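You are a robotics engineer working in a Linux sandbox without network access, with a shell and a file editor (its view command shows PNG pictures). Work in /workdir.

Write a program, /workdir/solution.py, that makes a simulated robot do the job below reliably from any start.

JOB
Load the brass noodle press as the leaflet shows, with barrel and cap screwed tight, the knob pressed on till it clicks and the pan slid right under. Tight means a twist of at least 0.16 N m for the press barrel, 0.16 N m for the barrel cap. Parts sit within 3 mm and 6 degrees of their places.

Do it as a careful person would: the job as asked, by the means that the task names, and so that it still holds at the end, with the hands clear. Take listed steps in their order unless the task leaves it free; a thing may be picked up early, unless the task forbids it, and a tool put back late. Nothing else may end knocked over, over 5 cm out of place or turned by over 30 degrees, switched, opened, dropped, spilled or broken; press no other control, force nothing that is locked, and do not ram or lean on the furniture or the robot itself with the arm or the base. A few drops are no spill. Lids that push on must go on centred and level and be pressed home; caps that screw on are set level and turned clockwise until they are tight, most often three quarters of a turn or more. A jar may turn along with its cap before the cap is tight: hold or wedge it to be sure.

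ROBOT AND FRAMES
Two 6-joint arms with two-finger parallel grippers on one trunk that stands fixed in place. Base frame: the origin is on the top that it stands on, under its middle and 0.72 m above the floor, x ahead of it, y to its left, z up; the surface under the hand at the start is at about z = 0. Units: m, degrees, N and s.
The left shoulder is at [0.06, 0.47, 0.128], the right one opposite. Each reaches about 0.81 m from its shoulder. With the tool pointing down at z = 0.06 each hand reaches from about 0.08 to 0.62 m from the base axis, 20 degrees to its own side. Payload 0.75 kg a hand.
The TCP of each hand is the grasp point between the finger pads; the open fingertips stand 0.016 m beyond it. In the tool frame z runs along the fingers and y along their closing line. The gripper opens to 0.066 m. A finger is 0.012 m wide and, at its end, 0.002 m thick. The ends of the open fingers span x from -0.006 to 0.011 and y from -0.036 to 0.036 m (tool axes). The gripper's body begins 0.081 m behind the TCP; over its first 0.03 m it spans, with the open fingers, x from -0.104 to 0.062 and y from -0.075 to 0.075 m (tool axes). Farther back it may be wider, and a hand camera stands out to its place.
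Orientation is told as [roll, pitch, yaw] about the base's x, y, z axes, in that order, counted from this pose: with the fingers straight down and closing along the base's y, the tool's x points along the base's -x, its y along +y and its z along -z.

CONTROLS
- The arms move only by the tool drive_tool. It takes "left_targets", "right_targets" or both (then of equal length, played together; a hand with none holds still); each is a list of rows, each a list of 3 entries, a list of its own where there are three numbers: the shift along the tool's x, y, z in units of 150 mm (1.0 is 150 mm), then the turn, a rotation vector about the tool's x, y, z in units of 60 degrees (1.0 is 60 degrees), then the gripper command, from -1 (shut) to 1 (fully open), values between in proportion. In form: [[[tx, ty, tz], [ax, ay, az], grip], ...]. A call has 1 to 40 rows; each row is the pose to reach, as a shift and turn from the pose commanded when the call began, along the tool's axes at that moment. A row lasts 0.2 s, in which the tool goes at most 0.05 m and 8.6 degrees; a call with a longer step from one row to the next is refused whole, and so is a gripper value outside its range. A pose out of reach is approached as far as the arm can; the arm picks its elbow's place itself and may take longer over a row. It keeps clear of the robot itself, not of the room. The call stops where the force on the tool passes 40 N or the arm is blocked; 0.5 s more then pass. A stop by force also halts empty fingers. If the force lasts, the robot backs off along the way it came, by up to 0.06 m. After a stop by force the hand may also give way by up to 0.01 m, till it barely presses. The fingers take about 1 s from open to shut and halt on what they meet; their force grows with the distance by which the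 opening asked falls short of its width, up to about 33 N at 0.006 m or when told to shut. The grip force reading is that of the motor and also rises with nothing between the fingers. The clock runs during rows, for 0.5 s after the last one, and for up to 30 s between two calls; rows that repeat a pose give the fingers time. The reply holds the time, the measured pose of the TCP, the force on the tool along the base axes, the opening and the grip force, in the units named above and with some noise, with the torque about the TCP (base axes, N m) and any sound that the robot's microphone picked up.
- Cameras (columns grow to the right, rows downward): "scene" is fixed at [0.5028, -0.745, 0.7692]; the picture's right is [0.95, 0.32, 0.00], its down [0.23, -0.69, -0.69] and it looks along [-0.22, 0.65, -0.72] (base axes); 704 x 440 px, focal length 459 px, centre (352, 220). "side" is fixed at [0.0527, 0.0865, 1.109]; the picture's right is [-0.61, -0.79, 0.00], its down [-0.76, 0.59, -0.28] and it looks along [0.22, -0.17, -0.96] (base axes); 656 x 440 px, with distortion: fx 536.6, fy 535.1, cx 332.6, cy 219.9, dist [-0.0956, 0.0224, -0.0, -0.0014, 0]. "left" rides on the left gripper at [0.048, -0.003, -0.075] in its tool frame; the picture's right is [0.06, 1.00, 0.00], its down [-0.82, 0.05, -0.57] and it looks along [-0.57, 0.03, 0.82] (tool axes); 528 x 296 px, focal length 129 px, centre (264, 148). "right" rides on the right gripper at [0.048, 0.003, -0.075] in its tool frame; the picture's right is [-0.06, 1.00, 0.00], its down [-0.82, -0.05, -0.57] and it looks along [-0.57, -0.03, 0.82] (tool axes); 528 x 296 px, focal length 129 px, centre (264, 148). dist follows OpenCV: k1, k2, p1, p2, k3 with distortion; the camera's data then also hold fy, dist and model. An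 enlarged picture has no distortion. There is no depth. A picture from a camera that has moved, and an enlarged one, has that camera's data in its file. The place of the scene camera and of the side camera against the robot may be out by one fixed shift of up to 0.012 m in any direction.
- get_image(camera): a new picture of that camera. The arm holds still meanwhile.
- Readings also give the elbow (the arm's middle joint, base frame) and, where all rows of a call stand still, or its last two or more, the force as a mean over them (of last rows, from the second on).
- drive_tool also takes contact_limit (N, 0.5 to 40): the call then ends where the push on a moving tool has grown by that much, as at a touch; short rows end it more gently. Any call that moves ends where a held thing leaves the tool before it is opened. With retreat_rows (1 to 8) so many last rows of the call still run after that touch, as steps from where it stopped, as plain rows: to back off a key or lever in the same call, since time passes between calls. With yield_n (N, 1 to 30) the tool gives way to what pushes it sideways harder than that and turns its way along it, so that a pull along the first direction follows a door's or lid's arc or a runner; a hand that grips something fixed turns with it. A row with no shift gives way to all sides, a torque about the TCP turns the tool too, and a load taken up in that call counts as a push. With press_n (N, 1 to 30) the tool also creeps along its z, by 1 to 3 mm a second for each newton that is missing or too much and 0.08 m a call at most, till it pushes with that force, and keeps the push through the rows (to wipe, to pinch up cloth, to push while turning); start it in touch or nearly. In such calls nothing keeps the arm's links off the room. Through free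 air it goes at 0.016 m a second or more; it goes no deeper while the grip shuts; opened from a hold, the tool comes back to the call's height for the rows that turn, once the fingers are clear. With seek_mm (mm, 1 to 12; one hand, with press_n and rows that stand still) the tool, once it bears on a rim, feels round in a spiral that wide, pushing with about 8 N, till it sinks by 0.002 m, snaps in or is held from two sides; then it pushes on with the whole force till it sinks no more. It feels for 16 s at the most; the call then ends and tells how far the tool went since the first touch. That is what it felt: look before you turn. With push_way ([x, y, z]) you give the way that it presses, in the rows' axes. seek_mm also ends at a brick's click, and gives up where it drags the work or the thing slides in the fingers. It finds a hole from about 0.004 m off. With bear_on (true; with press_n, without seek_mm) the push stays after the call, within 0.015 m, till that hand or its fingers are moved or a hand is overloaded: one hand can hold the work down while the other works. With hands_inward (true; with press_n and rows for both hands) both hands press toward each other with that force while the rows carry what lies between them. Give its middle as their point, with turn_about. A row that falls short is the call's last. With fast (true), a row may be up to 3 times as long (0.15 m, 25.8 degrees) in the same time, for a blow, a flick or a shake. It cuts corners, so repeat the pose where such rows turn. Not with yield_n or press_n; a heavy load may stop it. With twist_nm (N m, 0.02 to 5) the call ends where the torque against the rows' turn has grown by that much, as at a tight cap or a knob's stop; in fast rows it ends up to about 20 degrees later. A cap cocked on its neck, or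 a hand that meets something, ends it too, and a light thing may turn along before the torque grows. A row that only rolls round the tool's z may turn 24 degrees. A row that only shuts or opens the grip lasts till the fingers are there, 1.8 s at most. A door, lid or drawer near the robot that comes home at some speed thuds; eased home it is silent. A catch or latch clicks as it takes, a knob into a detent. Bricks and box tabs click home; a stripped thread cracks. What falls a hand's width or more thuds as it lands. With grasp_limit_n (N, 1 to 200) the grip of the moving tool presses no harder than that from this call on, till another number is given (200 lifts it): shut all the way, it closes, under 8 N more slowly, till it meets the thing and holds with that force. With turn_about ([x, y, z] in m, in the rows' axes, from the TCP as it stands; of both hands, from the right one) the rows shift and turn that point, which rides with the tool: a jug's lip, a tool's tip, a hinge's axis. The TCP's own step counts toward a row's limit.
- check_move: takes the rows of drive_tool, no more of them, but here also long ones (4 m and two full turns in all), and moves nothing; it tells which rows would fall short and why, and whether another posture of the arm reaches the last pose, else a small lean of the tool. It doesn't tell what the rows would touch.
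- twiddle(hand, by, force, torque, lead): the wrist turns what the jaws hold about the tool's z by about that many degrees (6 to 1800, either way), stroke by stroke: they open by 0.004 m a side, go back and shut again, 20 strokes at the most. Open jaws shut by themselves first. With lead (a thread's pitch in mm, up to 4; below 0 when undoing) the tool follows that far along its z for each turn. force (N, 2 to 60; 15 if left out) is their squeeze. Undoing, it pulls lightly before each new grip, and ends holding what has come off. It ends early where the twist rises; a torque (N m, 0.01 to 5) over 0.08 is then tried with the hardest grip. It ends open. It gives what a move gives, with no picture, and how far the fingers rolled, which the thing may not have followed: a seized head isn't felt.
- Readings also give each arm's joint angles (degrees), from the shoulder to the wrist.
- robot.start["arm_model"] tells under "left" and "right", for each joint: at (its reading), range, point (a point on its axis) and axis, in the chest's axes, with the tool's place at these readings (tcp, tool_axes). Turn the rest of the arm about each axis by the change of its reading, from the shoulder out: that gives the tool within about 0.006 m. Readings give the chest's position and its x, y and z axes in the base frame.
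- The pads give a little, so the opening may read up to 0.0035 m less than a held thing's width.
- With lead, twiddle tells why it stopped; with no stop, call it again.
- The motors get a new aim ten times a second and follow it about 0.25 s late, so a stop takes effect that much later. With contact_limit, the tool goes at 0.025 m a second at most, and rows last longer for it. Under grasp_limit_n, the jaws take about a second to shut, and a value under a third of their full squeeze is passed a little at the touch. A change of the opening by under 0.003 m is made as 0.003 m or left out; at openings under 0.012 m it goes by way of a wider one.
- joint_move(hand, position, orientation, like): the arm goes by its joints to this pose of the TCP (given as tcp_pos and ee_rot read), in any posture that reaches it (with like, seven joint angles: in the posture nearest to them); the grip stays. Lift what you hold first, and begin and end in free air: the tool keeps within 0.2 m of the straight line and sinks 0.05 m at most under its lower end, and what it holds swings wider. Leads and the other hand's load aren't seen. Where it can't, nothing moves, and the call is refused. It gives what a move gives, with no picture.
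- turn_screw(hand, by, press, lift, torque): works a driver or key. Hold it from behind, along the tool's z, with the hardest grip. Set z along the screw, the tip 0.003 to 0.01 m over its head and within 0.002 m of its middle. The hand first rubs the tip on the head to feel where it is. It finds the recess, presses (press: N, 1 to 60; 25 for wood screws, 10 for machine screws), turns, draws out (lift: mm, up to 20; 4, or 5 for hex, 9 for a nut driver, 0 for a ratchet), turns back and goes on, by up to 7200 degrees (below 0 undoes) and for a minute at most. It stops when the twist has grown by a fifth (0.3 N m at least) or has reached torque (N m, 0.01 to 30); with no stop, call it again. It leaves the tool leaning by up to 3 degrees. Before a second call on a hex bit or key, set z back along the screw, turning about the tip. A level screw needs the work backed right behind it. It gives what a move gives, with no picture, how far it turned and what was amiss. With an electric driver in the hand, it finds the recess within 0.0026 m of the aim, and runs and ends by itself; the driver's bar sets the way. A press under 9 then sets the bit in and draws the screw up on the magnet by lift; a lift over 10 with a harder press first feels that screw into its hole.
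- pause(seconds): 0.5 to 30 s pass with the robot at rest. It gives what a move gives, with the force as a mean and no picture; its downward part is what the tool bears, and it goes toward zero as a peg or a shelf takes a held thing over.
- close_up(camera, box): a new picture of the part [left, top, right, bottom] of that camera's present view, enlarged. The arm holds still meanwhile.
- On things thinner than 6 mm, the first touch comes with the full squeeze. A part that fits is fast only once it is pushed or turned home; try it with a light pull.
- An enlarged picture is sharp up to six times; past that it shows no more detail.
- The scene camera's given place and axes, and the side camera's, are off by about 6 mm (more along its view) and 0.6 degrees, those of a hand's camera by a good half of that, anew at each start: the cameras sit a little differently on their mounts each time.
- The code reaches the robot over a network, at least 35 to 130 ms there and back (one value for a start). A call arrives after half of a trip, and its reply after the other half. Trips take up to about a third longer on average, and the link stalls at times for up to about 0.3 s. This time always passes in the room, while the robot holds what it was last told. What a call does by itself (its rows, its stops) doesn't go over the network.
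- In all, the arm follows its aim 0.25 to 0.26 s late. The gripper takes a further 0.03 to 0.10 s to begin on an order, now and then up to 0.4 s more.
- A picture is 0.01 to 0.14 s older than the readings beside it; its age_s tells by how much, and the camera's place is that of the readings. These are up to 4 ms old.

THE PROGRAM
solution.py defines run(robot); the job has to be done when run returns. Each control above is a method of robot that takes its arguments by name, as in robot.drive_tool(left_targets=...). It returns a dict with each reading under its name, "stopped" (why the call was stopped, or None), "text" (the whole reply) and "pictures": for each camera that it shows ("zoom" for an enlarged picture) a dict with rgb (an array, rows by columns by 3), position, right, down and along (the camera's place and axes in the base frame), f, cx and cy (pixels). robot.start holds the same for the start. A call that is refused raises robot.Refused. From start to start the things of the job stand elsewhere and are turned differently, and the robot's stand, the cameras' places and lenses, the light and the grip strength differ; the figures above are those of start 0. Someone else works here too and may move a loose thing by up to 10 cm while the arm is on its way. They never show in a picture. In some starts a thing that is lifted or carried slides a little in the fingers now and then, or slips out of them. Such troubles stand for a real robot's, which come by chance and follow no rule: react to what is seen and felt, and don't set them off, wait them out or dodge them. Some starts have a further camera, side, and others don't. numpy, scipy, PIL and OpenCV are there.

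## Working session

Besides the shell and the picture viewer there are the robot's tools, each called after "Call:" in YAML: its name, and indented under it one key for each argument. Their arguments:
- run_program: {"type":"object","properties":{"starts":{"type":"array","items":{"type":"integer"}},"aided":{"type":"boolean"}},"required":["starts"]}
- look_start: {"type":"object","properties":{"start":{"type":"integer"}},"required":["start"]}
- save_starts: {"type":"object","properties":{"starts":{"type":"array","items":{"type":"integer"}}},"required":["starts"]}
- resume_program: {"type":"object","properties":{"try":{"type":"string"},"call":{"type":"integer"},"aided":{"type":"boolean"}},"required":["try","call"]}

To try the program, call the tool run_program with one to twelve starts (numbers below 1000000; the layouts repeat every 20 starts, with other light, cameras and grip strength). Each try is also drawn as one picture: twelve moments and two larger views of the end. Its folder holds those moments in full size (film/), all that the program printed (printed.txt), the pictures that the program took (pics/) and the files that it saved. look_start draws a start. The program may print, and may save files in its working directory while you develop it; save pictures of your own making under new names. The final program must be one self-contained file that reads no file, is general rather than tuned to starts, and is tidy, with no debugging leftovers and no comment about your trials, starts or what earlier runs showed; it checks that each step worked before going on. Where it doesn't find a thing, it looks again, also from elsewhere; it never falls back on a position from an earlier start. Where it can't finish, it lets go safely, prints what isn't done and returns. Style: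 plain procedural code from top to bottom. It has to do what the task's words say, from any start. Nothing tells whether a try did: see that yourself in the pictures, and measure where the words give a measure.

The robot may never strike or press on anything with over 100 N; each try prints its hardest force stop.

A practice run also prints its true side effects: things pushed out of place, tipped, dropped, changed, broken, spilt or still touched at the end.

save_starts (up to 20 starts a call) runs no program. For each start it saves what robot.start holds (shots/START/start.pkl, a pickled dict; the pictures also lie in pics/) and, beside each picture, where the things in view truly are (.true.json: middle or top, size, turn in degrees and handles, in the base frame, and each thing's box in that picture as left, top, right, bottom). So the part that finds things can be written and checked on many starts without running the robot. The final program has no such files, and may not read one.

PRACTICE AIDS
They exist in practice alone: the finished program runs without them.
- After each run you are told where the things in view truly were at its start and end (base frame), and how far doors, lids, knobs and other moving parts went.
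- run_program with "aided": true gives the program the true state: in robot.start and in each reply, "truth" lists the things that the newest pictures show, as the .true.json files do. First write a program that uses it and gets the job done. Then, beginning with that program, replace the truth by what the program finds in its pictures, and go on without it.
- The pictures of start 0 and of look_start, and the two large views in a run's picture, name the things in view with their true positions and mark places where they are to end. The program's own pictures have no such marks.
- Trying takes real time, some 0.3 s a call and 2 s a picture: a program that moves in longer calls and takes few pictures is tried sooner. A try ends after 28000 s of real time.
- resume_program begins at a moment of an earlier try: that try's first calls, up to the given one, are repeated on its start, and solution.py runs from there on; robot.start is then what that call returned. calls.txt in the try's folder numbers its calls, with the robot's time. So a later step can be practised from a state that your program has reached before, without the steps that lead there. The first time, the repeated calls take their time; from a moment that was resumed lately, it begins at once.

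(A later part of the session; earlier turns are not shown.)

```bash
cd /workdir && ls && wc -l src/*.py && cat build.sh && cat src/7_find.py
```

```text
__pycache__
build.sh
dev
pics
runs
shots
solution.py
src
src_bak1
src_bak2
start0
  100 src/1_geom.py
  128 src/2_shapes.py
  296 src/3_vision.py
  252 src/4_arm.py
  151 src/5_room.py
  206 src/6_look.py
  205 src/7_find.py
  266 src/8_handle.py
  413 src/9_job.py
 2017 total
#!/bin/bash
# usage: build.sh            final program
#        build.sh dev/x.py   with development hooks
cd /workdir
if [ $# -eq 0 ]; then cat src/*.py > solution.py; else cat src/*.py dev/hooks.py "$@" > solution.py; fi
python3 -m py_compile solution.py && python3 -m pyflakes solution.py 2>/dev/null | head


# ---------------------------------------------------------------- finding things

ON_TABLE = np.array([0.01, 0.01, 0.0005, 0.003, 0.003, 0.3])
# Things of no telling colour are found by their level edges, at these heights.
RIMS = {"pan": (0.039,), "colander": (0.125,), "leaflet": (0.0, 0.264)}
# Heights of the level faces on which a part may lie.
FLOORS = {"saucer": (0.006,), "stand": (0.014, 0.09)}
CELL, FIRST_CELL, CELLS = 0.0025, np.array([-0.2, -0.75]), (460, 600)
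# Places (x, y, heading, tilt) from which the left hand overlooks the table; the right one mirrors them.
LOOKOUTS = [[(0.3, 0.32, 90, 0), (0.3, 0.22, 90, 24)],
            [(0.15, 0.2, 30, 0), (0.38, 0.15, 120, 10)],
            [(0.2, 0.4, 0, 15), (0.2, 0.12, 60, 20)]]
PARTS = ["die cup", "dough", "barrel", "piston", "cap", "knob", "pan"]


def table_cells(height):
    """A fine grid of points on a level plane."""
    cells = np.stack(np.meshgrid(*map(np.arange, CELLS)), -1) * CELL + FIRST_CELL
    return np.dstack([cells, np.full(cells.shape[:2], height)])


def in_sight(view, mask, points):
    """Pixels of a grid of points, and 1 for each point that lies in the open part of the view."""
    near = apply(inv(view["pose"]), points)
    spots = pixels(view, near)
    return spots, np.uint8(np.all((spots > 0) & (spots < view["size"]), -1) & (near[..., Z] > 0.03)) * sample(mask, spots)


def peaks(votes, count):
    """Place and vote of the best cells that lie apart from each other."""
    found = []
    for _ in range(count):
        _, vote, _, cell = cv2.minMaxLoc(votes)
        found.append((np.array(cell) * CELL + FIRST_CELL, vote))
        cv2.circle(votes, cell, 16, 0, -1)
    return found


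def edge_field(views, masks, height):
    """The views' edges laid on a level plane, as a map of cosine and sine of twice their direction."""
    total, count = 0, 1.0
    for view, mask in zip(views, masks):
        spots, seen = in_sight(view, mask, table_cells(height))
        seen = cv2.erode(seen, np.ones((3, 3), np.uint8))
        dy, dx = np.gradient(sample(cv2.GaussianBlur(np.log(view["rgb"][..., 2] + 20), (0, 0), 1), spots))
        weight = seen / (dx * dx + dy * dy + 0.06 ** 2)
        total, count = total + np.dstack([dx * dx - dy * dy, 2 * dx * dy]) * weight[..., None], count + seen
    return cv2.GaussianBlur(np.float32(total / count[..., None]), (0, 0), 1.2)


def rim_guesses(views, masks, name):
    """The poses at which most of a thing's level edges lie on the views' edges."""
    body, lean = SHAPES[name], LEANS[name][0]
    fields, found = [edge_field(views, masks, height) for height in RIMS[name]], []
    for heading in {"pan": range(0, 360, 6), "leaflet": range(-24, 25, 2)}.get(name, [0]):
        edges = apply(at_rest(name, (0, 0), lean, heading * DEG), body["edges"][body["sharp"]])
        half, votes = int(abs(edges[..., :2]).max() / CELL) + 2, 0
        for field, height in zip(fields, RIMS[name]):
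            stencil = np.zeros((2 * half + 1, 2 * half + 1, 2), np.float32)
            for ends in edges[np.all(abs(edges[..., Z] - height) < 0.002, 1)][..., :2]:
                twice = 2 * np.arctan2(*(ends[1] - ends[0])[::-1])
                if norm(ends[1] - ends[0]) > 0.004:
                    cv2.line(stencil, *np.round(ends / CELL + half).astype(int).tolist(), (-np.cos(twice), -np.sin(twice)))
            votes = votes + sum(cv2.filter2D(field[..., k], -1, stencil[..., k], borderType=cv2.BORDER_CONSTANT)
                                for k in range(2)) / np.sum(stencil ** 2) / len(fields)
        found += [(at_rest(name, place, lean, heading * DEG), vote) for place, vote in peaks(votes, 2)]
    return found


def rod_guesses(views, masks, lean):
    """Poses at which the piston's rod lies on a thin streak in the views, as it does in any light."""
    found, lights = [], [np.log(view["rgb"] + 20) for view in views]
    for heading in range(0, 180, 15 if lean else 180):
        pose, total, count = at_rest("piston", (0, 0), lean, heading * DEG), 0.0, 8.0
        for along in (0.02, 0.035, 0.05, 0.065, 0.08):
            cells = table_cells(0.0) + apply(pose, [0, 0, along])
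            for view, mask, light in zip(views, masks, lights):
                across = 0.008 * unit(np.cross(cells - view["pose"][:3, 3], pose[:3, Z]))
                (first, one), (last, other) = [in_sight(view, mask, cells + side * across) for side in (-1, 1)]
                left, *inner, right = [sample(light, first + k * (last - first)) for k in (0, 0.32, 0.5, 0.68, 1)]
                streak = norm(inner - (left + right) / 2).max(0) - norm(left - right) / 2
                total, count = total + one * other * ramp(streak, 0.07, 0.35), count + one * other
        for place, vote in peaks(total / count * within_reach(cells), 2 if lean else 6):
            found.append((shift(*place, 0) @ pose, vote))
    found = best_of("piston", found, 6)
    middles = [shift(*apply(pose, [0, 0, 0.05])) for pose, _ in found if lean]
    return found + [(middle @ turn(Z, np.pi) @ inv(middle) @ pose, vote) for middle, (pose, vote) in zip(middles, found)]


def floor_at(world, place):
    """The height of the face that a part over a place lies on."""
    return max([0.0] + [floor for name in FLOORS if name in world["things"] for floor in FLOORS[name]
                        if distance_to([*place[:2], floor], name, world["things"][name]) < 0.001])


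def paint_guesses(world, views, masks, name, leans, floors):
    """Poses at which a thing would match patches of its paint, from the views that show each patch best."""
    body, groups, found = SHAPES[name], [], []
    size = norm(np.ptp(body["faces"], axis=(0, 1)))
    paint, height = body["paint"][0], apply(at_rest(name, (0, 0), leans[0]), middle_of(name))[Z]
    if name == "piston":
        paint, height = WHITE, 0.01
    seen = [(norm(place - view["pose"][:3, 3]) / view["f"], k, place, floor)
            for k, view in enumerate(views) for floor in floors
            for place, width in patches(view, paint, masks[k], floor + height)
            if 0.18 < width / size < 0.9 and floor_at(world, place) == floor]
    for _, k, place, floor in sorted(seen, key=lambda entry: entry[0]):
        near = [group for group in groups if norm(group[0][1] - place) < 0.3 * size and group[0][2] == floor]
        if near:
            near[0].append((k, place, floor))
        else:
            groups.append([(k, place, floor)])
    for k, place, floor in [entry for group in groups for entry in group[:2]]:
        for lean in leans:
            slid = [slide(views[k], body, at_rest(name, place, lean, heading * DEG, floor), 0.3 * size, masks[k])
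                    for heading in range(0, 360, 30 if lean % 180 else 360)]
            found += sorted(slid, key=lambda entry: -entry[1])[:3]
    return found


def alike(name, one, other):
    """Tells whether two poses of a thing are nearly the same."""
    points = np.array([(0, 0, 0), 2 * middle_of(name)] + [(-0.1, 0, 0)] * (name == "pan"))
    return norm(apply(one, points) - apply(other, points)).max() < 0.2 * norm(np.ptp(SHAPES[name]["faces"], axis=(0, 1)))


def best_of(name, guesses, count):
    """The best guesses that differ from each other."""
    chosen = []
    for pose, match in sorted(guesses, key=lambda guess: -guess[1]):
        if len(chosen) < count and match > 0.05 and not any(alike(name, pose, other) for other, _ in chosen):
            chosen.append((pose, match))
    return chosen


def search(world, views, name, leans, support="saucer"):
    """The merit (1 at best) and the pose of the fit that the views bear out best for a thing.

    With the saucer as the support it looks on the table too.
    """
    body, others, on_table = SHAPES[name], bodies(world, [name, "saucer"]), support == "saucer"
    hiding = bodies(world, [name] if name == "piston" and on_table else [name, support])
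    if support == "stand":
        hiding.append((post(24, 90, 97), world["things"]["stand"]))
    masks = [open_part(view, hiding) for view in views]
    if name in RIMS:
        guesses = rim_guesses(views, masks, name)
    else:
        guesses = paint_guesses(world, views, masks, name, leans, FLOORS[support] + (0.0,) * on_table)
    guesses = best_of(name, guesses, 3 + 3 * len(leans))
    if name == "piston" and on_table:
        guesses += rod_guesses(views, masks)
    results = [(0.0, None)]
    for pose, match in guesses:
        showing = [k for k, view in enumerate(views) if paint_match(view, body, pose, 0, masks[k])[2] > 0.25]
        if showing:
            reach = 0.03 if name == "leaflet" else 0.008
            found = fit([views[k] for k in showing], body, pose, ON_TABLE, reach, others)
            if name not in RIMS:
                matches = [paint_match(views[k], body, found["pose"], 0.003, masks[k]) for k in showing]
                match = sum(table.max() for table, _, _ in matches) / (sum(share for _, _, share in matches) + 0.2)
            unusual = abs(lean_of(pose) / DEG - leans[0]) > 10
            results.append((0.5 * (max(match, 0) + found["score"]) - 0.04 * unusual, found["pose"]))
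    return max(results, key=lambda result: result[0])


def overview(world):
    """Views of the whole table from the fixed cameras and from both hands, each time from other places."""
    lookouts = LOOKOUTS[world["overviews"] % len(LOOKOUTS)]
    world["overviews"] += 1
    views = [look_fixed(world, camera, tile) for camera in world["cameras"] for tile in
             [None] + [[(x, y + side, 0) for x in (0, 0.6) for side in (-0.27, 0.27)] for y in (-0.25, 0.25)]]
    for hand, arm in world["arms"].items():
        for x, y, heading, tilt in lookouts:
            try:
                travel(world, arm, hand_pose(x, y * SIDE[hand], 0.3, -heading * DEG * SIDE[hand], tilt * DEG))
            except Setback:
                continue
            views += [look(world, arm, apply(true_tool(arm), [(u, v * k, 0.225) for u in (0.11, -0.12) for v in (-0.06, 0.33)]))
                      for k in (-1, 1)]
        park(world, arm)
    return views


def survey(world, names, fallen=False):
    """Finds the named things. For a missing part it looks again from elsewhere.

    A part that is missing or may have fallen is sought at any lean, and on the stand too.
    """
    for name in names:
        world["things"].pop(name, None)
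    views = []
    for step in range(len(LOOKOUTS)):
        views += overview(world)
        for name in [name for name in names if name not in world["things"]]:
            anyhow = (fallen or step > 0) and name not in RIMS and name in PARTS
            leans = LEANS[name] if anyhow or name == "dough" else LEANS[name][:1]
            merit, pose = max((search(world, views, name, leans, support) for support in list(FLOORS)[:1 + anyhow]),
                              key=lambda result: result[0])
            if merit > 0.34:
                world["things"][name] = pose
        if all(name in world["things"] for name in names if name in PARTS):
            return
```

```bash
cd /workdir && cat src/1_geom.py src/2_shapes.py
```

```text
"""Loads the brass noodle press in the leaflet's order: die cup, dough, barrel,
piston, cap, knob, pan.

Everything is found by fitting the outlines of small 3D models to the pictures.
The stand is fixed to the table, so its outline also tells where each hand
truly is. Poses are 4 x 4 matrices in the base frame; lengths are in metres
(model shapes in millimetres) and angles in radians.
"""
from functools import lru_cache

import cv2
import numpy as np
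from scipy.optimize import least_squares
from scipy.spatial.transform import Rotation

MM = 0.001
DEG = np.pi / 180
X, Y, Z = range(3)
SPINS = np.arange(0, 360, 15) * DEG


# ---------------------------------------------------------------- poses

def norm(v):
    return np.linalg.norm(v, axis=-1)


def unit(v):
    return v / np.maximum(norm(v), 1e-12)[..., None]


def ramp(value, zero, one):
    return np.clip((value - zero) / (one - zero), 0, 1)


def shift(x, y, z):
    x, y, z = np.broadcast_arrays(x, y, z)
    pose = np.tile(np.eye(4), x.shape + (1, 1))
    pose[..., :3, 3] = np.stack([x, y, z], -1)
    return pose


def turn(axis, angle):
    i, j = (axis + 1) % 3, (axis + 2) % 3
    pose = np.tile(np.eye(4), np.shape(angle) + (1, 1))
    pose[..., i, i] = pose[..., j, j] = np.cos(angle)
    pose[..., j, i] = np.sin(angle)
    pose[..., i, j] = -np.sin(angle)
    return pose


def from_vector(vector):
    """The pose made of a shift and a rotation vector."""
    pose = shift(*vector[:3])
    pose[:3, :3] = Rotation.from_rotvec(vector[3:]).as_matrix()
    return pose


def to_vector(pose):
    return np.r_[pose[:3, 3], Rotation.from_matrix(pose[:3, :3]).as_rotvec()]


def inv(pose):
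    return np.linalg.inv(pose)


def apply(pose, points):
    points = np.asarray(points, float)
    if pose.ndim == 2:
        return points @ pose[:3, :3].T + pose[:3, 3]
    return points @ np.swapaxes(pose[..., :3, :3], -1, -2) + pose[..., None, :3, 3]


def lean_of(pose):
    """The angle between a pose's z axis and the vertical."""
    return np.arccos(np.clip(pose[..., 2, 2], -1, 1))


def heading_of(pose):
    return np.arctan2(pose[..., 1, 0], pose[..., 0, 0])


def levelled(pose):
    """The pose stood upright by the shortest turn about its origin."""
    axis = np.cross(pose[:3, Z], [0, 0, 1.0])
    out = from_vector(np.r_[0, 0, 0, unit(axis) * lean_of(pose)]) @ pose
    out[:3, 3] = pose[:3, 3]
    return out


def raised(pose, height):
    return shift(0, 0, height) @ pose


DOWN = turn(Y, np.pi)


def hand_pose(x, y, z, heading=0.0, tilt=0.0):
    """Fingers down, then swung by tilt toward the heading."""
    return shift(x, y, z) @ turn(Z, heading) @ turn(Y, -tilt) @ DOWN


# ---------------------------------------------------------------- models

WOOD, BRASS, GREEN, RED, WHITE, SHADED, STEEL, BLACK, ROBOT = range(9)


def loft(rings, paint):
    """A skin of four-sided faces over rings of points, from the bottom up. Each band may have its own paint."""
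    points = np.array(rings, float) * MM
    ahead = np.roll(points, -1, 1)
    faces = np.stack([points[:-1], ahead[:-1], ahead[1:], points[1:]], 2).reshape(-1, 4, 3)
    index = np.arange(len(faces)).reshape(len(points) - 1, -1)
    first = 0 if np.allclose(points[0], points[-1]) else 1
    edges = np.concatenate([np.stack([points[first:-1], ahead[first:-1]], 2).reshape(-1, 2, 3),
                            faces[:, [0, 3]]])
    sides = np.concatenate([np.stack([np.roll(index, 1, 0)[first:], index[first:]], 2).reshape(-1, 2),
                            np.stack([index, np.roll(index, 1, 1)], 2).reshape(-1, 2)])
    normals = unit(np.cross(faces[:, 2] - faces[:, 0], faces[:, 3] - faces[:, 1]))
    sharp = np.sum(normals[sides[:, 0]] * normals[sides[:, 1]], 1) < 0.75
    return dict(faces=faces, normals=normals, paint=(0 * index + np.reshape(paint, (-1, 1))).ravel(),
                edges=edges, sides=sides, sharp=sharp)


def lathe(profile, paint, facets=40):
    """A round body from (radius, height) pairs."""
    angle = np.arange(facets) * 2 * np.pi / facets
    circle = np.c_[np.cos(angle), np.sin(angle)] * (1 + (np.pi / facets) ** 2 / 3)
    return loft([np.c_[r * circle, np.full(facets, z)] for r, z in profile], paint)


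def oblong(xs, ys, z, radius=0.0, inset=0.0):
    """A ring of points round a rectangle whose corners have the given radius."""
    steps = np.linspace(0, np.pi / 2, 4) if radius else np.array([np.pi / 4])
    corners = [(xs[1] - radius, ys[1] - radius), (xs[0] + radius, ys[1] - radius),
               (xs[0] + radius, ys[0] + radius), (xs[1] - radius, ys[0] + radius)]
    return np.array([(x + (radius - inset) * np.cos(a), y + (radius - inset) * np.sin(a), z)
                     for k, (x, y) in enumerate(corners) for a in steps + k * np.pi / 2])


def solid(rings, paint):
    """A loft with both ends closed."""
    ends = [np.tile(np.mean(ring, 0), (len(ring), 1)) for ring in (rings[0], rings[-1])]
    return loft([ends[0], *rings, ends[1]], paint)


def block(xs, ys, zs, paint, radius=0.0):
    """A box, its edges rounded by the given radius."""
    bevel = np.array([(0, 0.99), (0.29, 0.29), (1, 0)] if radius else [(0, 0)]) * radius
    levels = [(zs[0] + rise, inset) for rise, inset in bevel]
    levels += [(zs[1] - rise, inset) for rise, inset in bevel[::-1]]
    return solid([oblong(xs, ys, z, radius, inset) for z, inset in levels], paint)


def join(*bodies):
    first = np.cumsum([0] + [len(body["faces"]) for body in bodies])
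    whole = {key: np.concatenate([body[key] for body in bodies]) for key in bodies[0]}
    whole["sides"] = np.concatenate([body["sides"] + n for body, n in zip(bodies, first)])
    return whole


def moved(body, pose):
    return dict(body, faces=apply(pose, body["faces"]), edges=apply(pose, body["edges"]),
                normals=body["normals"] @ pose[:3, :3].T)


# Sections of a finger in the tool frame: z, x from, x to, thickness.
FINGER = np.array([(-70, -20, 29, 26), (-46, -14, 29, 24), (-38, -12, 22, 22),
                   (-25, -8.7, 16, 18.8), (15.3, -2.1, 7.5, 1.9)])


def fingers(opening, sections=FINGER, paint=ROBOT):
    gap = opening / MM / 2
    return join(*[solid([oblong((x0, x1), sorted((side * gap, side * (gap + thick))), z)
                         for z, x0, x1, thick in sections], paint) for side in (1, -1)])


# Each thing's origin is in the middle of its foot. The pan goes into the stand along +x.
SHAPES = {
    "stand": join(
        block((-42, 42), (-70, 70), (74, 90), WOOD),
        block((-85, 62), (-78, 78), (0, 14), WOOD, 2),
        block((-40, 40), (46, 63.6), (12, 76), WOOD, 2),
        block((-40, 40), (-63.6, -46), (12, 76), WOOD, 2),
        block((46.5, 58.5), (-46, 46), (12, 34), WOOD, 2),
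        lathe([(20.1, 90), (23.5, 90), (23.5, 96.5), (23, 97), (20.6, 97), (20.1, 96.5), (20.1, 90)], BRASS)),
    "die cup": lathe([(0, 0), (18.4, 0), (19, 0.6), (19, 16.3), (18.3, 17), (17.3, 17),
                      (17.3, 2), (0, 2)], BRASS),
    "dough": lathe([(0, 0), (12.6, 0), (15, 2.4), (15, 42.4), (12.6, 44.8), (0, 44.8)], GREEN),
    "barrel": lathe([(24.7, 0), (27.4, 0), (28.1, 0.7), (28.1, 13.7), (27.4, 14.4), (22.9, 14.4),
                     (22.9, 79), (21.9, 80), (21, 80), (20.5, 8), (24.7, 8), (24.7, 0)], BRASS),
    "piston": join(lathe([(0, 0), (18.5, 0), (18.9, 0.4), (18.9, 10.7), (0, 10.7)], [SHADED] * 3 + [WHITE]),
                   lathe([(0, 9), (4.9, 9), (4.9, 86.5), (3.4, 88), (0, 88)], STEEL, 20)),
    "cap": lathe([(5.6, 11.5), (24, 11.5), (24, 0), (27.8, 0), (27.8, 14.4), (25.8, 16.4),
                  (5.6, 16.4), (5.6, 11.5)], BRASS),
    "knob": lathe([(0, 0), (14, 0), (14, 14.8), (19, 14.8), (21, 16.8), (21, 25.8), (19.5, 28.3),
                   (13, 30.6), (0, 31.2)], RED),
    "pan": join(solid([oblong((-50, 50), (-43, 43), z, 9, inset)
                       for z, inset in [(0, 1), (1, 0), (40, 0), (40, 1.6), (2, 1.6)]], STEEL),
                block((-98.5, -50), (-6, 6), (18.5, 37.5), BLACK)),
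    "leaflet": block((0, 3), (-210, 210), (0, 305), WHITE),
    "saucer": lathe([(0, 0), (40, 0), (42, 5), (41, 6), (0, 6)], WHITE),
    "colander": lathe([(0, 0), (55, 0), (50, 18), (76, 40), (98, 75), (112, 122), (118, 125), (110, 125),
                       (96, 75), (74, 42), (48, 20), (0, 20)], STEEL, 28),
}

# The holes in a cup's closed end: their radius, the heights of the end's two faces, and (radius, count) of each circle.
HOLES = {"die cup": (2, (0, 2), [(0, 1), (6.5, 6), (12.5, 10)]), "cap": (5.6, (11.5, 16.4), [(0, 1)])}

# The leans (degrees) at which a thing can rest on the table, the likeliest first.
LEANS = {"die cup": (0, 90, 180), "dough": (0, 90), "barrel": (94.6, 0, 180), "piston": (0, 100.5),
         "cap": (0, 90, 180), "knob": (0, 90, 67, 180), "pan": (0,), "leaflet": (30,), "saucer": (0,), "colander": (0,)}


def middle_of(name):
    points = SHAPES[name]["faces"].reshape(-1, 3)
    return np.array([0, 0, points[:, Z].max() / 2])


def end_for_end(name, pose):
    """A part's pose with its two ends swapped."""
    return pose @ shift(*2 * middle_of(name)) @ DOWN


def at_rest(name, place, lean, heading=0.0, floor=0.0):
    """The pose of a thing resting on a level floor with its middle over a place."""
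    pose = shift(*place[:2], 0) @ turn(Z, heading) @ turn(Y, lean * DEG) @ shift(*-middle_of(name))
    return raised(pose, floor - apply(pose, SHAPES[name]["faces"])[..., Z].min())
```

```bash
cd /workdir && cat src/3_vision.py
```

```text
# ---------------------------------------------------------------- pictures

def told_pose(picture):
    """The camera's pose as the picture tells it: x right, y down, z along."""
    pose = shift(*picture["position"])
    left, _, right = np.linalg.svd(np.c_[picture["right"], picture["down"], picture["along"]])
    pose[:3, :3] = left @ right
    return pose


def view_of(picture, pose, cast_of_camera, covers=()):
    """A picture made ready for fitting. Covers are (body, pose) pairs in front of the scene."""
    rgb = cv2.GaussianBlur(picture["rgb"].astype(np.float32), (0, 0), 0.7) * cast_of_camera
    return dict(pose=pose, f=picture["f"], centre=np.array([picture["cx"], picture["cy"]]),
                size=np.array(rgb.shape[1::-1]), rgb=rgb, covers=list(covers), maps={})


def pixels(view, points):
    """Pixels of points given in the camera's frame."""
    return view["centre"] + view["f"] * points[..., :2] / np.maximum(points[..., 2:], 1e-3)


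def project(view, points):
    return pixels(view, apply(inv(view["pose"]), points))


def rays(view, spots):
    return np.concatenate([(spots - view["centre"]) / view["f"], np.ones(spots.shape[:-1] + (1,))], -1)


def at_height(view, spot, height):
    """Where the ray through a pixel comes down to the given height."""
    eye, way = view["pose"][:3, 3], view["pose"][:3, :3] @ rays(view, np.asarray(spot, float))
    return eye + way * (height - eye[Z]) / min(way[Z], -1e-3)


def sample(image, spots):
    spots = (spots - 0.5).astype(np.float32)
    return cv2.remap(image, spots[..., 0], spots[..., 1], cv2.INTER_LINEAR, borderMode=cv2.BORDER_REPLICATE)


def colour_cast(picture):
    """Gains that give the table top its usual beige in this camera."""
    view = view_of(picture, told_pose(picture), np.float32(1))
    grid = np.stack(np.meshgrid(np.linspace(0.05, 0.4, 36), np.linspace(-0.4, 0.4, 81), [0.0]), -1)
    spots = project(view, grid.reshape(-1, 3))
    colours = sample(view["rgb"], spots[np.all((spots > 0) & (spots < view["size"]), 1)][None])[0]
    colours = colours[colours[:, 1] >= np.percentile(colours[:, 1], 60)]
    ratios = np.median(colours / colours[:, 1:2], 0)
    return np.clip(np.array([1.055, 1, 0.825]) / ratios, 0.85, 1.18).astype(np.float32)


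def paint_map(view, paint):
    """For each pixel, from 0 to 1, how much it looks like the given paint."""
    if not view["maps"]:
        logs = np.log(view["rgb"] + 20)
        red, yellow, light = logs[..., 0] - logs[..., 1], logs[..., 1] - logs[..., 2], logs[..., 1]
        table = (ramp(abs(red - 0.05), 0.12, 0.06) * ramp(abs(yellow - 0.2), 0.25, 0.12)
                 * ramp(light, 4.2, 4.7)).astype(np.float32) + 1e-4

        def around(image):
            small = [cv2.GaussianBlur(cv2.resize(layer, None, fx=0.125, fy=0.125, interpolation=cv2.INTER_AREA),
                                      (0, 0), 5) for layer in (image * table, table)]
            return cv2.resize(small[0] / small[1], tuple(map(int, view["size"])))

        warmth = cv2.GaussianBlur(red + yellow, (0, 0), 0.8)
        paler, lighter = around(warmth) - warmth, light - around(light)
        maps = {
            WOOD: ramp(red, 0.15, 0.26) * ramp(red, 0.85, 0.72) * ramp(yellow - 2.8 * red, 0.15, -0.1),
            BRASS: ramp(yellow + 0.5 * np.clip(lighter, -0.5, 0.2), 0.3, 0.6) * ramp(red, 0.09, 0.17)
            * ramp(yellow - 2.4 * red, -0.1, 0.2),
            GREEN: ramp(red, -0.12, -0.28) * ramp(yellow, 0.2, 0.4),
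            RED: ramp(red - 0.3 * yellow, 0.4, 0.65),
            WHITE: ramp(paler + 0.15 * np.clip(lighter, -0.3, 0.2), 0.02, 0.08) * ramp(lighter, -0.6, -0.25),
            STEEL: np.maximum(ramp(paler, 0.02, 0.08), ramp(lighter, -0.15, -0.6)),
            BLACK: ramp(lighter, -0.55, -0.95) * ramp(abs(red - 0.04), 0.22, 0.14),
        }
        maps[SHADED] = 1 - maps[WHITE]
        view["maps"] = {key: value.astype(np.float32) for key, value in maps.items()}
    return view["maps"][paint]


# ---------------------------------------------------------------- outlines

def cast(body, ways):
    """Depth and face (or -1) that rays from the origin meet first."""
    height = np.sum(body["normals"] * body["faces"][:, 0], 1)
    front = np.flatnonzero(height < 0)
    walls = np.cross(body["faces"][front], np.roll(body["faces"][front], -1, 1)).astype(np.float32)
    inside = np.ones((len(ways), len(front)), bool)
    for k in range(4):
        inside &= ways.astype(np.float32) @ walls[:, k].T <= 1e-12
    ray, face = np.nonzero(inside)
    face = front[face]
    depths = height[face] / np.minimum(np.sum(ways[ray] * body["normals"][face], 1), -1e-9)
    order = np.argsort(-depths)
    depth, met = np.full(len(ways), np.inf), np.full(len(ways), -1)
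    depth[ray[order]], met[ray[order]] = depths[order], face[order]
    return depth, met


def outline(view, body, pose, others=()):
    """Points along the body's visible edges, with their outward normals in the picture."""
    into = inv(view["pose"])
    seen = moved(body, into @ pose)
    facing = np.sum(seen["normals"] * seen["faces"][:, 0], 1) < 0
    first, second = facing[seen["sides"]].T
    use = ((first != second) | (first & second & seen["sharp"])) & (seen["edges"][..., Z].min(1) > 0.012)
    edges, faces = seen["edges"][use], np.where(first, *seen["sides"].T)[use]
    ends = pixels(view, edges)
    lengths = np.minimum(norm(ends[:, 1] - ends[:, 0]), 900)
    step = np.clip(lengths.sum() / 400, 2, 6)
    along = np.arange(step / 2, lengths.sum() - 1e-6, step)
    k = np.searchsorted(np.cumsum(lengths), along)
    points = edges[k, 1] - (edges[k, 1] - edges[k, 0]) * ((np.cumsum(lengths)[k] - along) / lengths[k])[:, None]
    spots = pixels(view, points)
    normals = unit(ends[k, 1] - ends[k, 0]) @ np.array([[0, 1], [-1, 0]])
    inward = pixels(view, points + 1e-4 * unit(seen["faces"][faces[k]].mean(1) - points)) - spots
    normals *= np.where(np.sum(inward * normals, 1) > 0, -1, 1)[:, None]
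    within = np.all((spots > 3) & (spots < view["size"] - 3), 1)
    points, spots, normals = points[within], spots[within], normals[within]
    scene = join(seen, *[moved(other, into @ place) for other, place in [*others, *view["covers"]]])
    depth, met = cast(scene, rays(view, np.concatenate([spots + side * normals for side in (0.05, -1.5, 2.5)])))
    depth, met = depth.reshape(3, -1), met.reshape(3, -1)
    paint = np.where(met < 0, -1, scene["paint"][met])
    clear = ((depth[0] > points[:, Z] - 0.0007) & (depth[2] > points[:, Z] - 0.004)
             & (met[1] >= 0) & (met[1] < len(facing)))
    return dict(points=apply(inv(into @ pose), points[clear]), spots=spots[clear], normals=normals[clear],
                inner=paint[1][clear], border=(paint[1] != paint[2])[clear])


def find_edges(view, line, reach):
    """For each outline point, the offset (pixels) and strength of the likeliest edge near it."""
    step = 0.5 if reach < 12 else 1.0
    side = int(3 / step)
    offsets = step * np.arange(-int(reach / step) - side - 1, int(reach / step) + side + 2)
    spots = line["spots"][:, None] + line["normals"][:, None] * offsets[:, None]
    across = line["normals"][:, None] @ np.array([[0, 1], [-1, 0]])
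    colour = sum(sample(view["rgb"], spots + k * across) for k in (-1.3, 0, 1.3)) / 3
    slope = norm(np.gradient(colour, step, axis=1)) / np.sqrt(colour.mean(2) + 20)
    likeness = np.zeros(slope.shape)
    for paint in np.unique(line["inner"]):
        likeness[line["inner"] == paint] = sample(paint_map(view, paint), spots[line["inner"] == paint])
    total = np.cumsum(likeness, 1)
    i = np.arange(side + 1, len(offsets) - side - 1)
    drop = (total[:, i - 1] - total[:, i - 1 - side] - total[:, i + side] + total[:, i]) / side
    faint = np.isin(line["inner"], (WHITE, SHADED, STEEL))[:, None]
    worth = np.where(line["border"][:, None], np.clip(1.5 * drop, 0.3 * faint, 1), 0.4 if reach < 5 else 0)
    strength = worth * np.minimum(np.sqrt(slope[:, i]), 2) * ramp(slope[:, i], 0.1, 0.4)
    strength *= (slope[:, i] >= slope[:, i - 1]) & (slope[:, i] > slope[:, i + 1])
    best = np.argmax(strength * np.exp(-0.5 * (offsets[i] / reach) ** 2), 1)
    row, k = np.arange(len(best)), i[best]
    before, peak, after = slope[row, k - 1], slope[row, k], slope[row, k + 1]
    between = np.clip(0.5 * (before - after) / np.minimum(before - 2 * peak + after, -1e-6), -1, 1)
    return offsets[k] + step * between, np.minimum(strength[row, best], 1)


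def fit(views, body, pose, spread, reach, others=(), pivot=None):
    """Moves a body from the given pose until its outline lies on the pictures' edges.

    Spread is how far the pose may be off (three shifts and three turns, in the frame
    of the pivot) and reach how far from its edges the outline may begin. The result's
    score is the share of the outline that found an edge.
    """
    middle = apply(pose, body["faces"].mean((0, 1)))
    pivot = shift(*middle) if pivot is None else pivot
    frame, axes = shift(*pivot[:3, 3]), np.kron(np.eye(2), pivot[:3, :3])
    prior, change = axes @ np.diag(np.asarray(spread, float) ** -2) @ axes.T, np.zeros(6)
    scales = [view["f"] / norm(middle - view["pose"][:3, 3]) for view in views]
    stages = int(max(np.log(reach * max(scales) / 2.5), 0) / np.log(1.5)) + 3
    place, known, agree = pose, prior, np.zeros(0)
    for stage in range(stages):
        marks = []
        for view, scale in zip(views, scales):
            line = outline(view, body, place, others)
            if len(line["spots"]) >= 8:
                width = float(np.clip(reach * scale / 1.5 ** max(stage - 1, 0), 2.5, 60))
                marks.append((view, line, width, *find_edges(view, line, width)))
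        if not marks:
            return dict(pose=pose, score=0.0, count=0, known=prior)
        for _ in range(3):
            known, pull, agree = prior.copy(), -prior @ change, []
            for view, line, width, offset, strength in marks:
                points = apply(place, line["points"])
                near = apply(inv(view["pose"]), points)
                miss = offset + np.sum((line["spots"] - pixels(view, near)) * line["normals"], 1)
                way = np.c_[line["normals"], -np.sum(line["normals"] * near[:, :2], 1) / near[:, Z]]
                way = way * view["f"] / near[:, 2:] @ view["pose"][:3, :3].T
                slopes = np.c_[way, np.cross(points - frame[:3, 3] - change[:3], way)]
                weight = strength / (1 + (miss / (0.3 * width)) ** 2) / (0.6 * width) ** 2
                known += slopes.T @ (slopes * weight[:, None])
                pull += slopes.T @ (weight * miss)
                agree.append((ramp(abs(miss), 2.0, 0.8) * ramp(strength, 0.05, 0.3))[line["border"]])
            change += np.linalg.solve(known, pull)
            place = frame @ from_vector(change) @ inv(frame) @ pose
    agree = np.concatenate(agree)
    return dict(pose=place, score=agree.sum() / (len(agree) + 5), count=len(agree), known=known)


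def holes_seen(view, name, pose):
    """The share of the rims of a cup's holes that lie on edges of the view, at the best spin of the cup."""
    radius, faces, circles = HOLES[name]
    into = inv(view["pose"]) @ pose
    height = faces[int(inv(into)[Z, 3] > faces[0] * MM)]
    holes = np.concatenate([turn(Z, np.arange(count) * 2 * np.pi / count) @ shift(ring * MM, 0, height * MM)
                            for ring, count in circles])
    rims = (holes[:, None] @ turn(Z, SPINS) @ shift(radius * MM, 0, 0)).reshape(-1, 4, 4)
    rims = into @ turn(Z, np.arange(0, 180, 4) * DEG)[:, None] @ rims
    points = rims[..., :3, 3]
    depth = cast(moved(SHAPES[name], into), (points / points[..., 2:]).reshape(-1, 3))[0].reshape(points.shape[:2])
    light = np.log(view["rgb"] + 20)
    across, along = [norm(sample(light, pixels(view, points + step)) - sample(light, pixels(view, points - step)))
                     for step in (0.0006 * rims[..., :3, X], 0.0006 * rims[..., :3, Y])]
    return np.mean((depth > points[..., Z] - 0.001) * (across - along) / (across + along + 0.1), 1).max()


def right_way_round(views, name, pose):
    """A part's pose, turned end for end if the views clearly show its holes at the other end."""
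    if name not in HOLES:
        return pose
    own, other = [max(holes_seen(view, name, end) for view in views) for end in (pose, end_for_end(name, pose))]
    return end_for_end(name, pose) if other > own + 0.13 else pose


def silhouette(view, body, pose, paint=None):
    """A mask of the pixels that the body, or its faces of one paint, would cover."""
    mask = np.zeros(view["size"][::-1], np.uint8)
    faces = apply(inv(view["pose"]) @ pose, body["faces"].reshape(-1, 3)).reshape(-1, 4, 3)
    use = (faces[..., Z].min(1) > 0.005) & (paint is None or body["paint"] == paint)
    for corners in np.clip(pixels(view, faces[use]) - 0.5, -4000, 4000):
        cv2.fillConvexPoly(mask, np.round(corners * 8).astype(np.int32), 1, shift=3)
    return mask


def open_part(view, others):
    """A mask of the pixels that neither the covers nor the other bodies take up."""
    taken = np.zeros(view["size"][::-1], np.uint8)
    for body, pose in [*view["covers"], *others]:
        taken |= silhouette(view, body, pose)
    return 1 - cv2.dilate(taken, np.ones((3, 3), np.uint8))


def paint_match(view, body, pose, reach, usable):
    """Compares the body's silhouette with the picture's paints, for each shift within reach.

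    Returns the matches (1 at best), the pixel to which each takes the body's
    middle, and the share of the silhouette that is in plain view.
    """
    centre, size = apply(pose, body["faces"].mean((0, 1))), norm(np.ptp(body["faces"], axis=(0, 1)))
    depth = max(apply(inv(view["pose"]), centre)[Z], 0.02)
    spot, zoom = project(view, centre), min(44 * depth / (size * view["f"]), 2)
    margin = int(np.clip(reach * view["f"] * zoom / depth, 1, 50))
    patch = dict(view, f=view["f"] * zoom, centre=(view["centre"] - spot) * zoom + 50, size=np.array([100, 100]))
    grid = np.stack(np.meshgrid(*[np.arange(-margin, 100 + margin) - 49.5] * 2), -1) / zoom + spot
    seen = sample(usable, grid) * np.all((grid > 0) & (grid < view["size"]), -1)
    if not seen.any():
        return np.zeros((1, 1)), spot[None, None], 0.0
    paints = np.setdiff1d(body["paint"], SHADED)
    shapes = [silhouette(patch, body, pose, paint) for paint in paints]
    maps = [sample(paint_map(view, paint), grid) for paint in paints]
    whole = silhouette(patch, body, pose)
    halo = cv2.dilate(whole, np.ones((7, 7), np.uint8)) - whole
    pairs = [*zip(maps, shapes), (1 - np.max(maps, 0), halo)]
    matches = sum(cv2.matchTemplate(np.float32(seen * (2 * image - 1)), np.float32(shape), cv2.TM_CCORR)
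                  for image, shape in pairs) / (sum(shape.sum() for _, shape in pairs) + 1)
    share = np.sum(seen[margin:-margin, margin:-margin] * whole) / (whole.sum() + 1)
    return matches, grid[50:-49, 50:-49] - 0.5 / zoom, share


def slide(view, body, pose, reach, usable):
    """Shifts a body over the table to its best match with the picture's paints."""
    for step in (reach, reach / 3):
        matches, spots, _ = paint_match(view, body, pose, step, usable)
        best, centre = np.unravel_index(np.argmax(matches), matches.shape), apply(pose, body["faces"].mean((0, 1)))
        if matches[best] > 0:
            pose = shift(*(at_height(view, spots[best], centre[Z]) - centre)) @ pose
    return pose, float(matches[best])


def within_reach(places):
    return (places[..., X] > -0.06) & (places[..., X] < 0.75) & (abs(places[..., Y]) < 0.65)


def patches(view, paint, usable, height):
    """Place and width of each patch of a paint, were it at the given height."""
    mask = cv2.morphologyEx(np.uint8(paint_map(view, paint) * usable > 0.5), cv2.MORPH_OPEN, np.ones((3, 3), np.uint8))
    _, _, stats, centres = cv2.connectedComponentsWithStats(mask)
    found = []
    for area, centre in zip(stats[1:, cv2.CC_STAT_AREA], centres[1:] + 0.5):
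        place = at_height(view, centre, height)
        if within_reach(place):
            depth = apply(inv(view["pose"]), place)[Z]
            found.append((place, np.sqrt(area / norm(rays(view, centre))) * depth / view["f"]))
    return found
```

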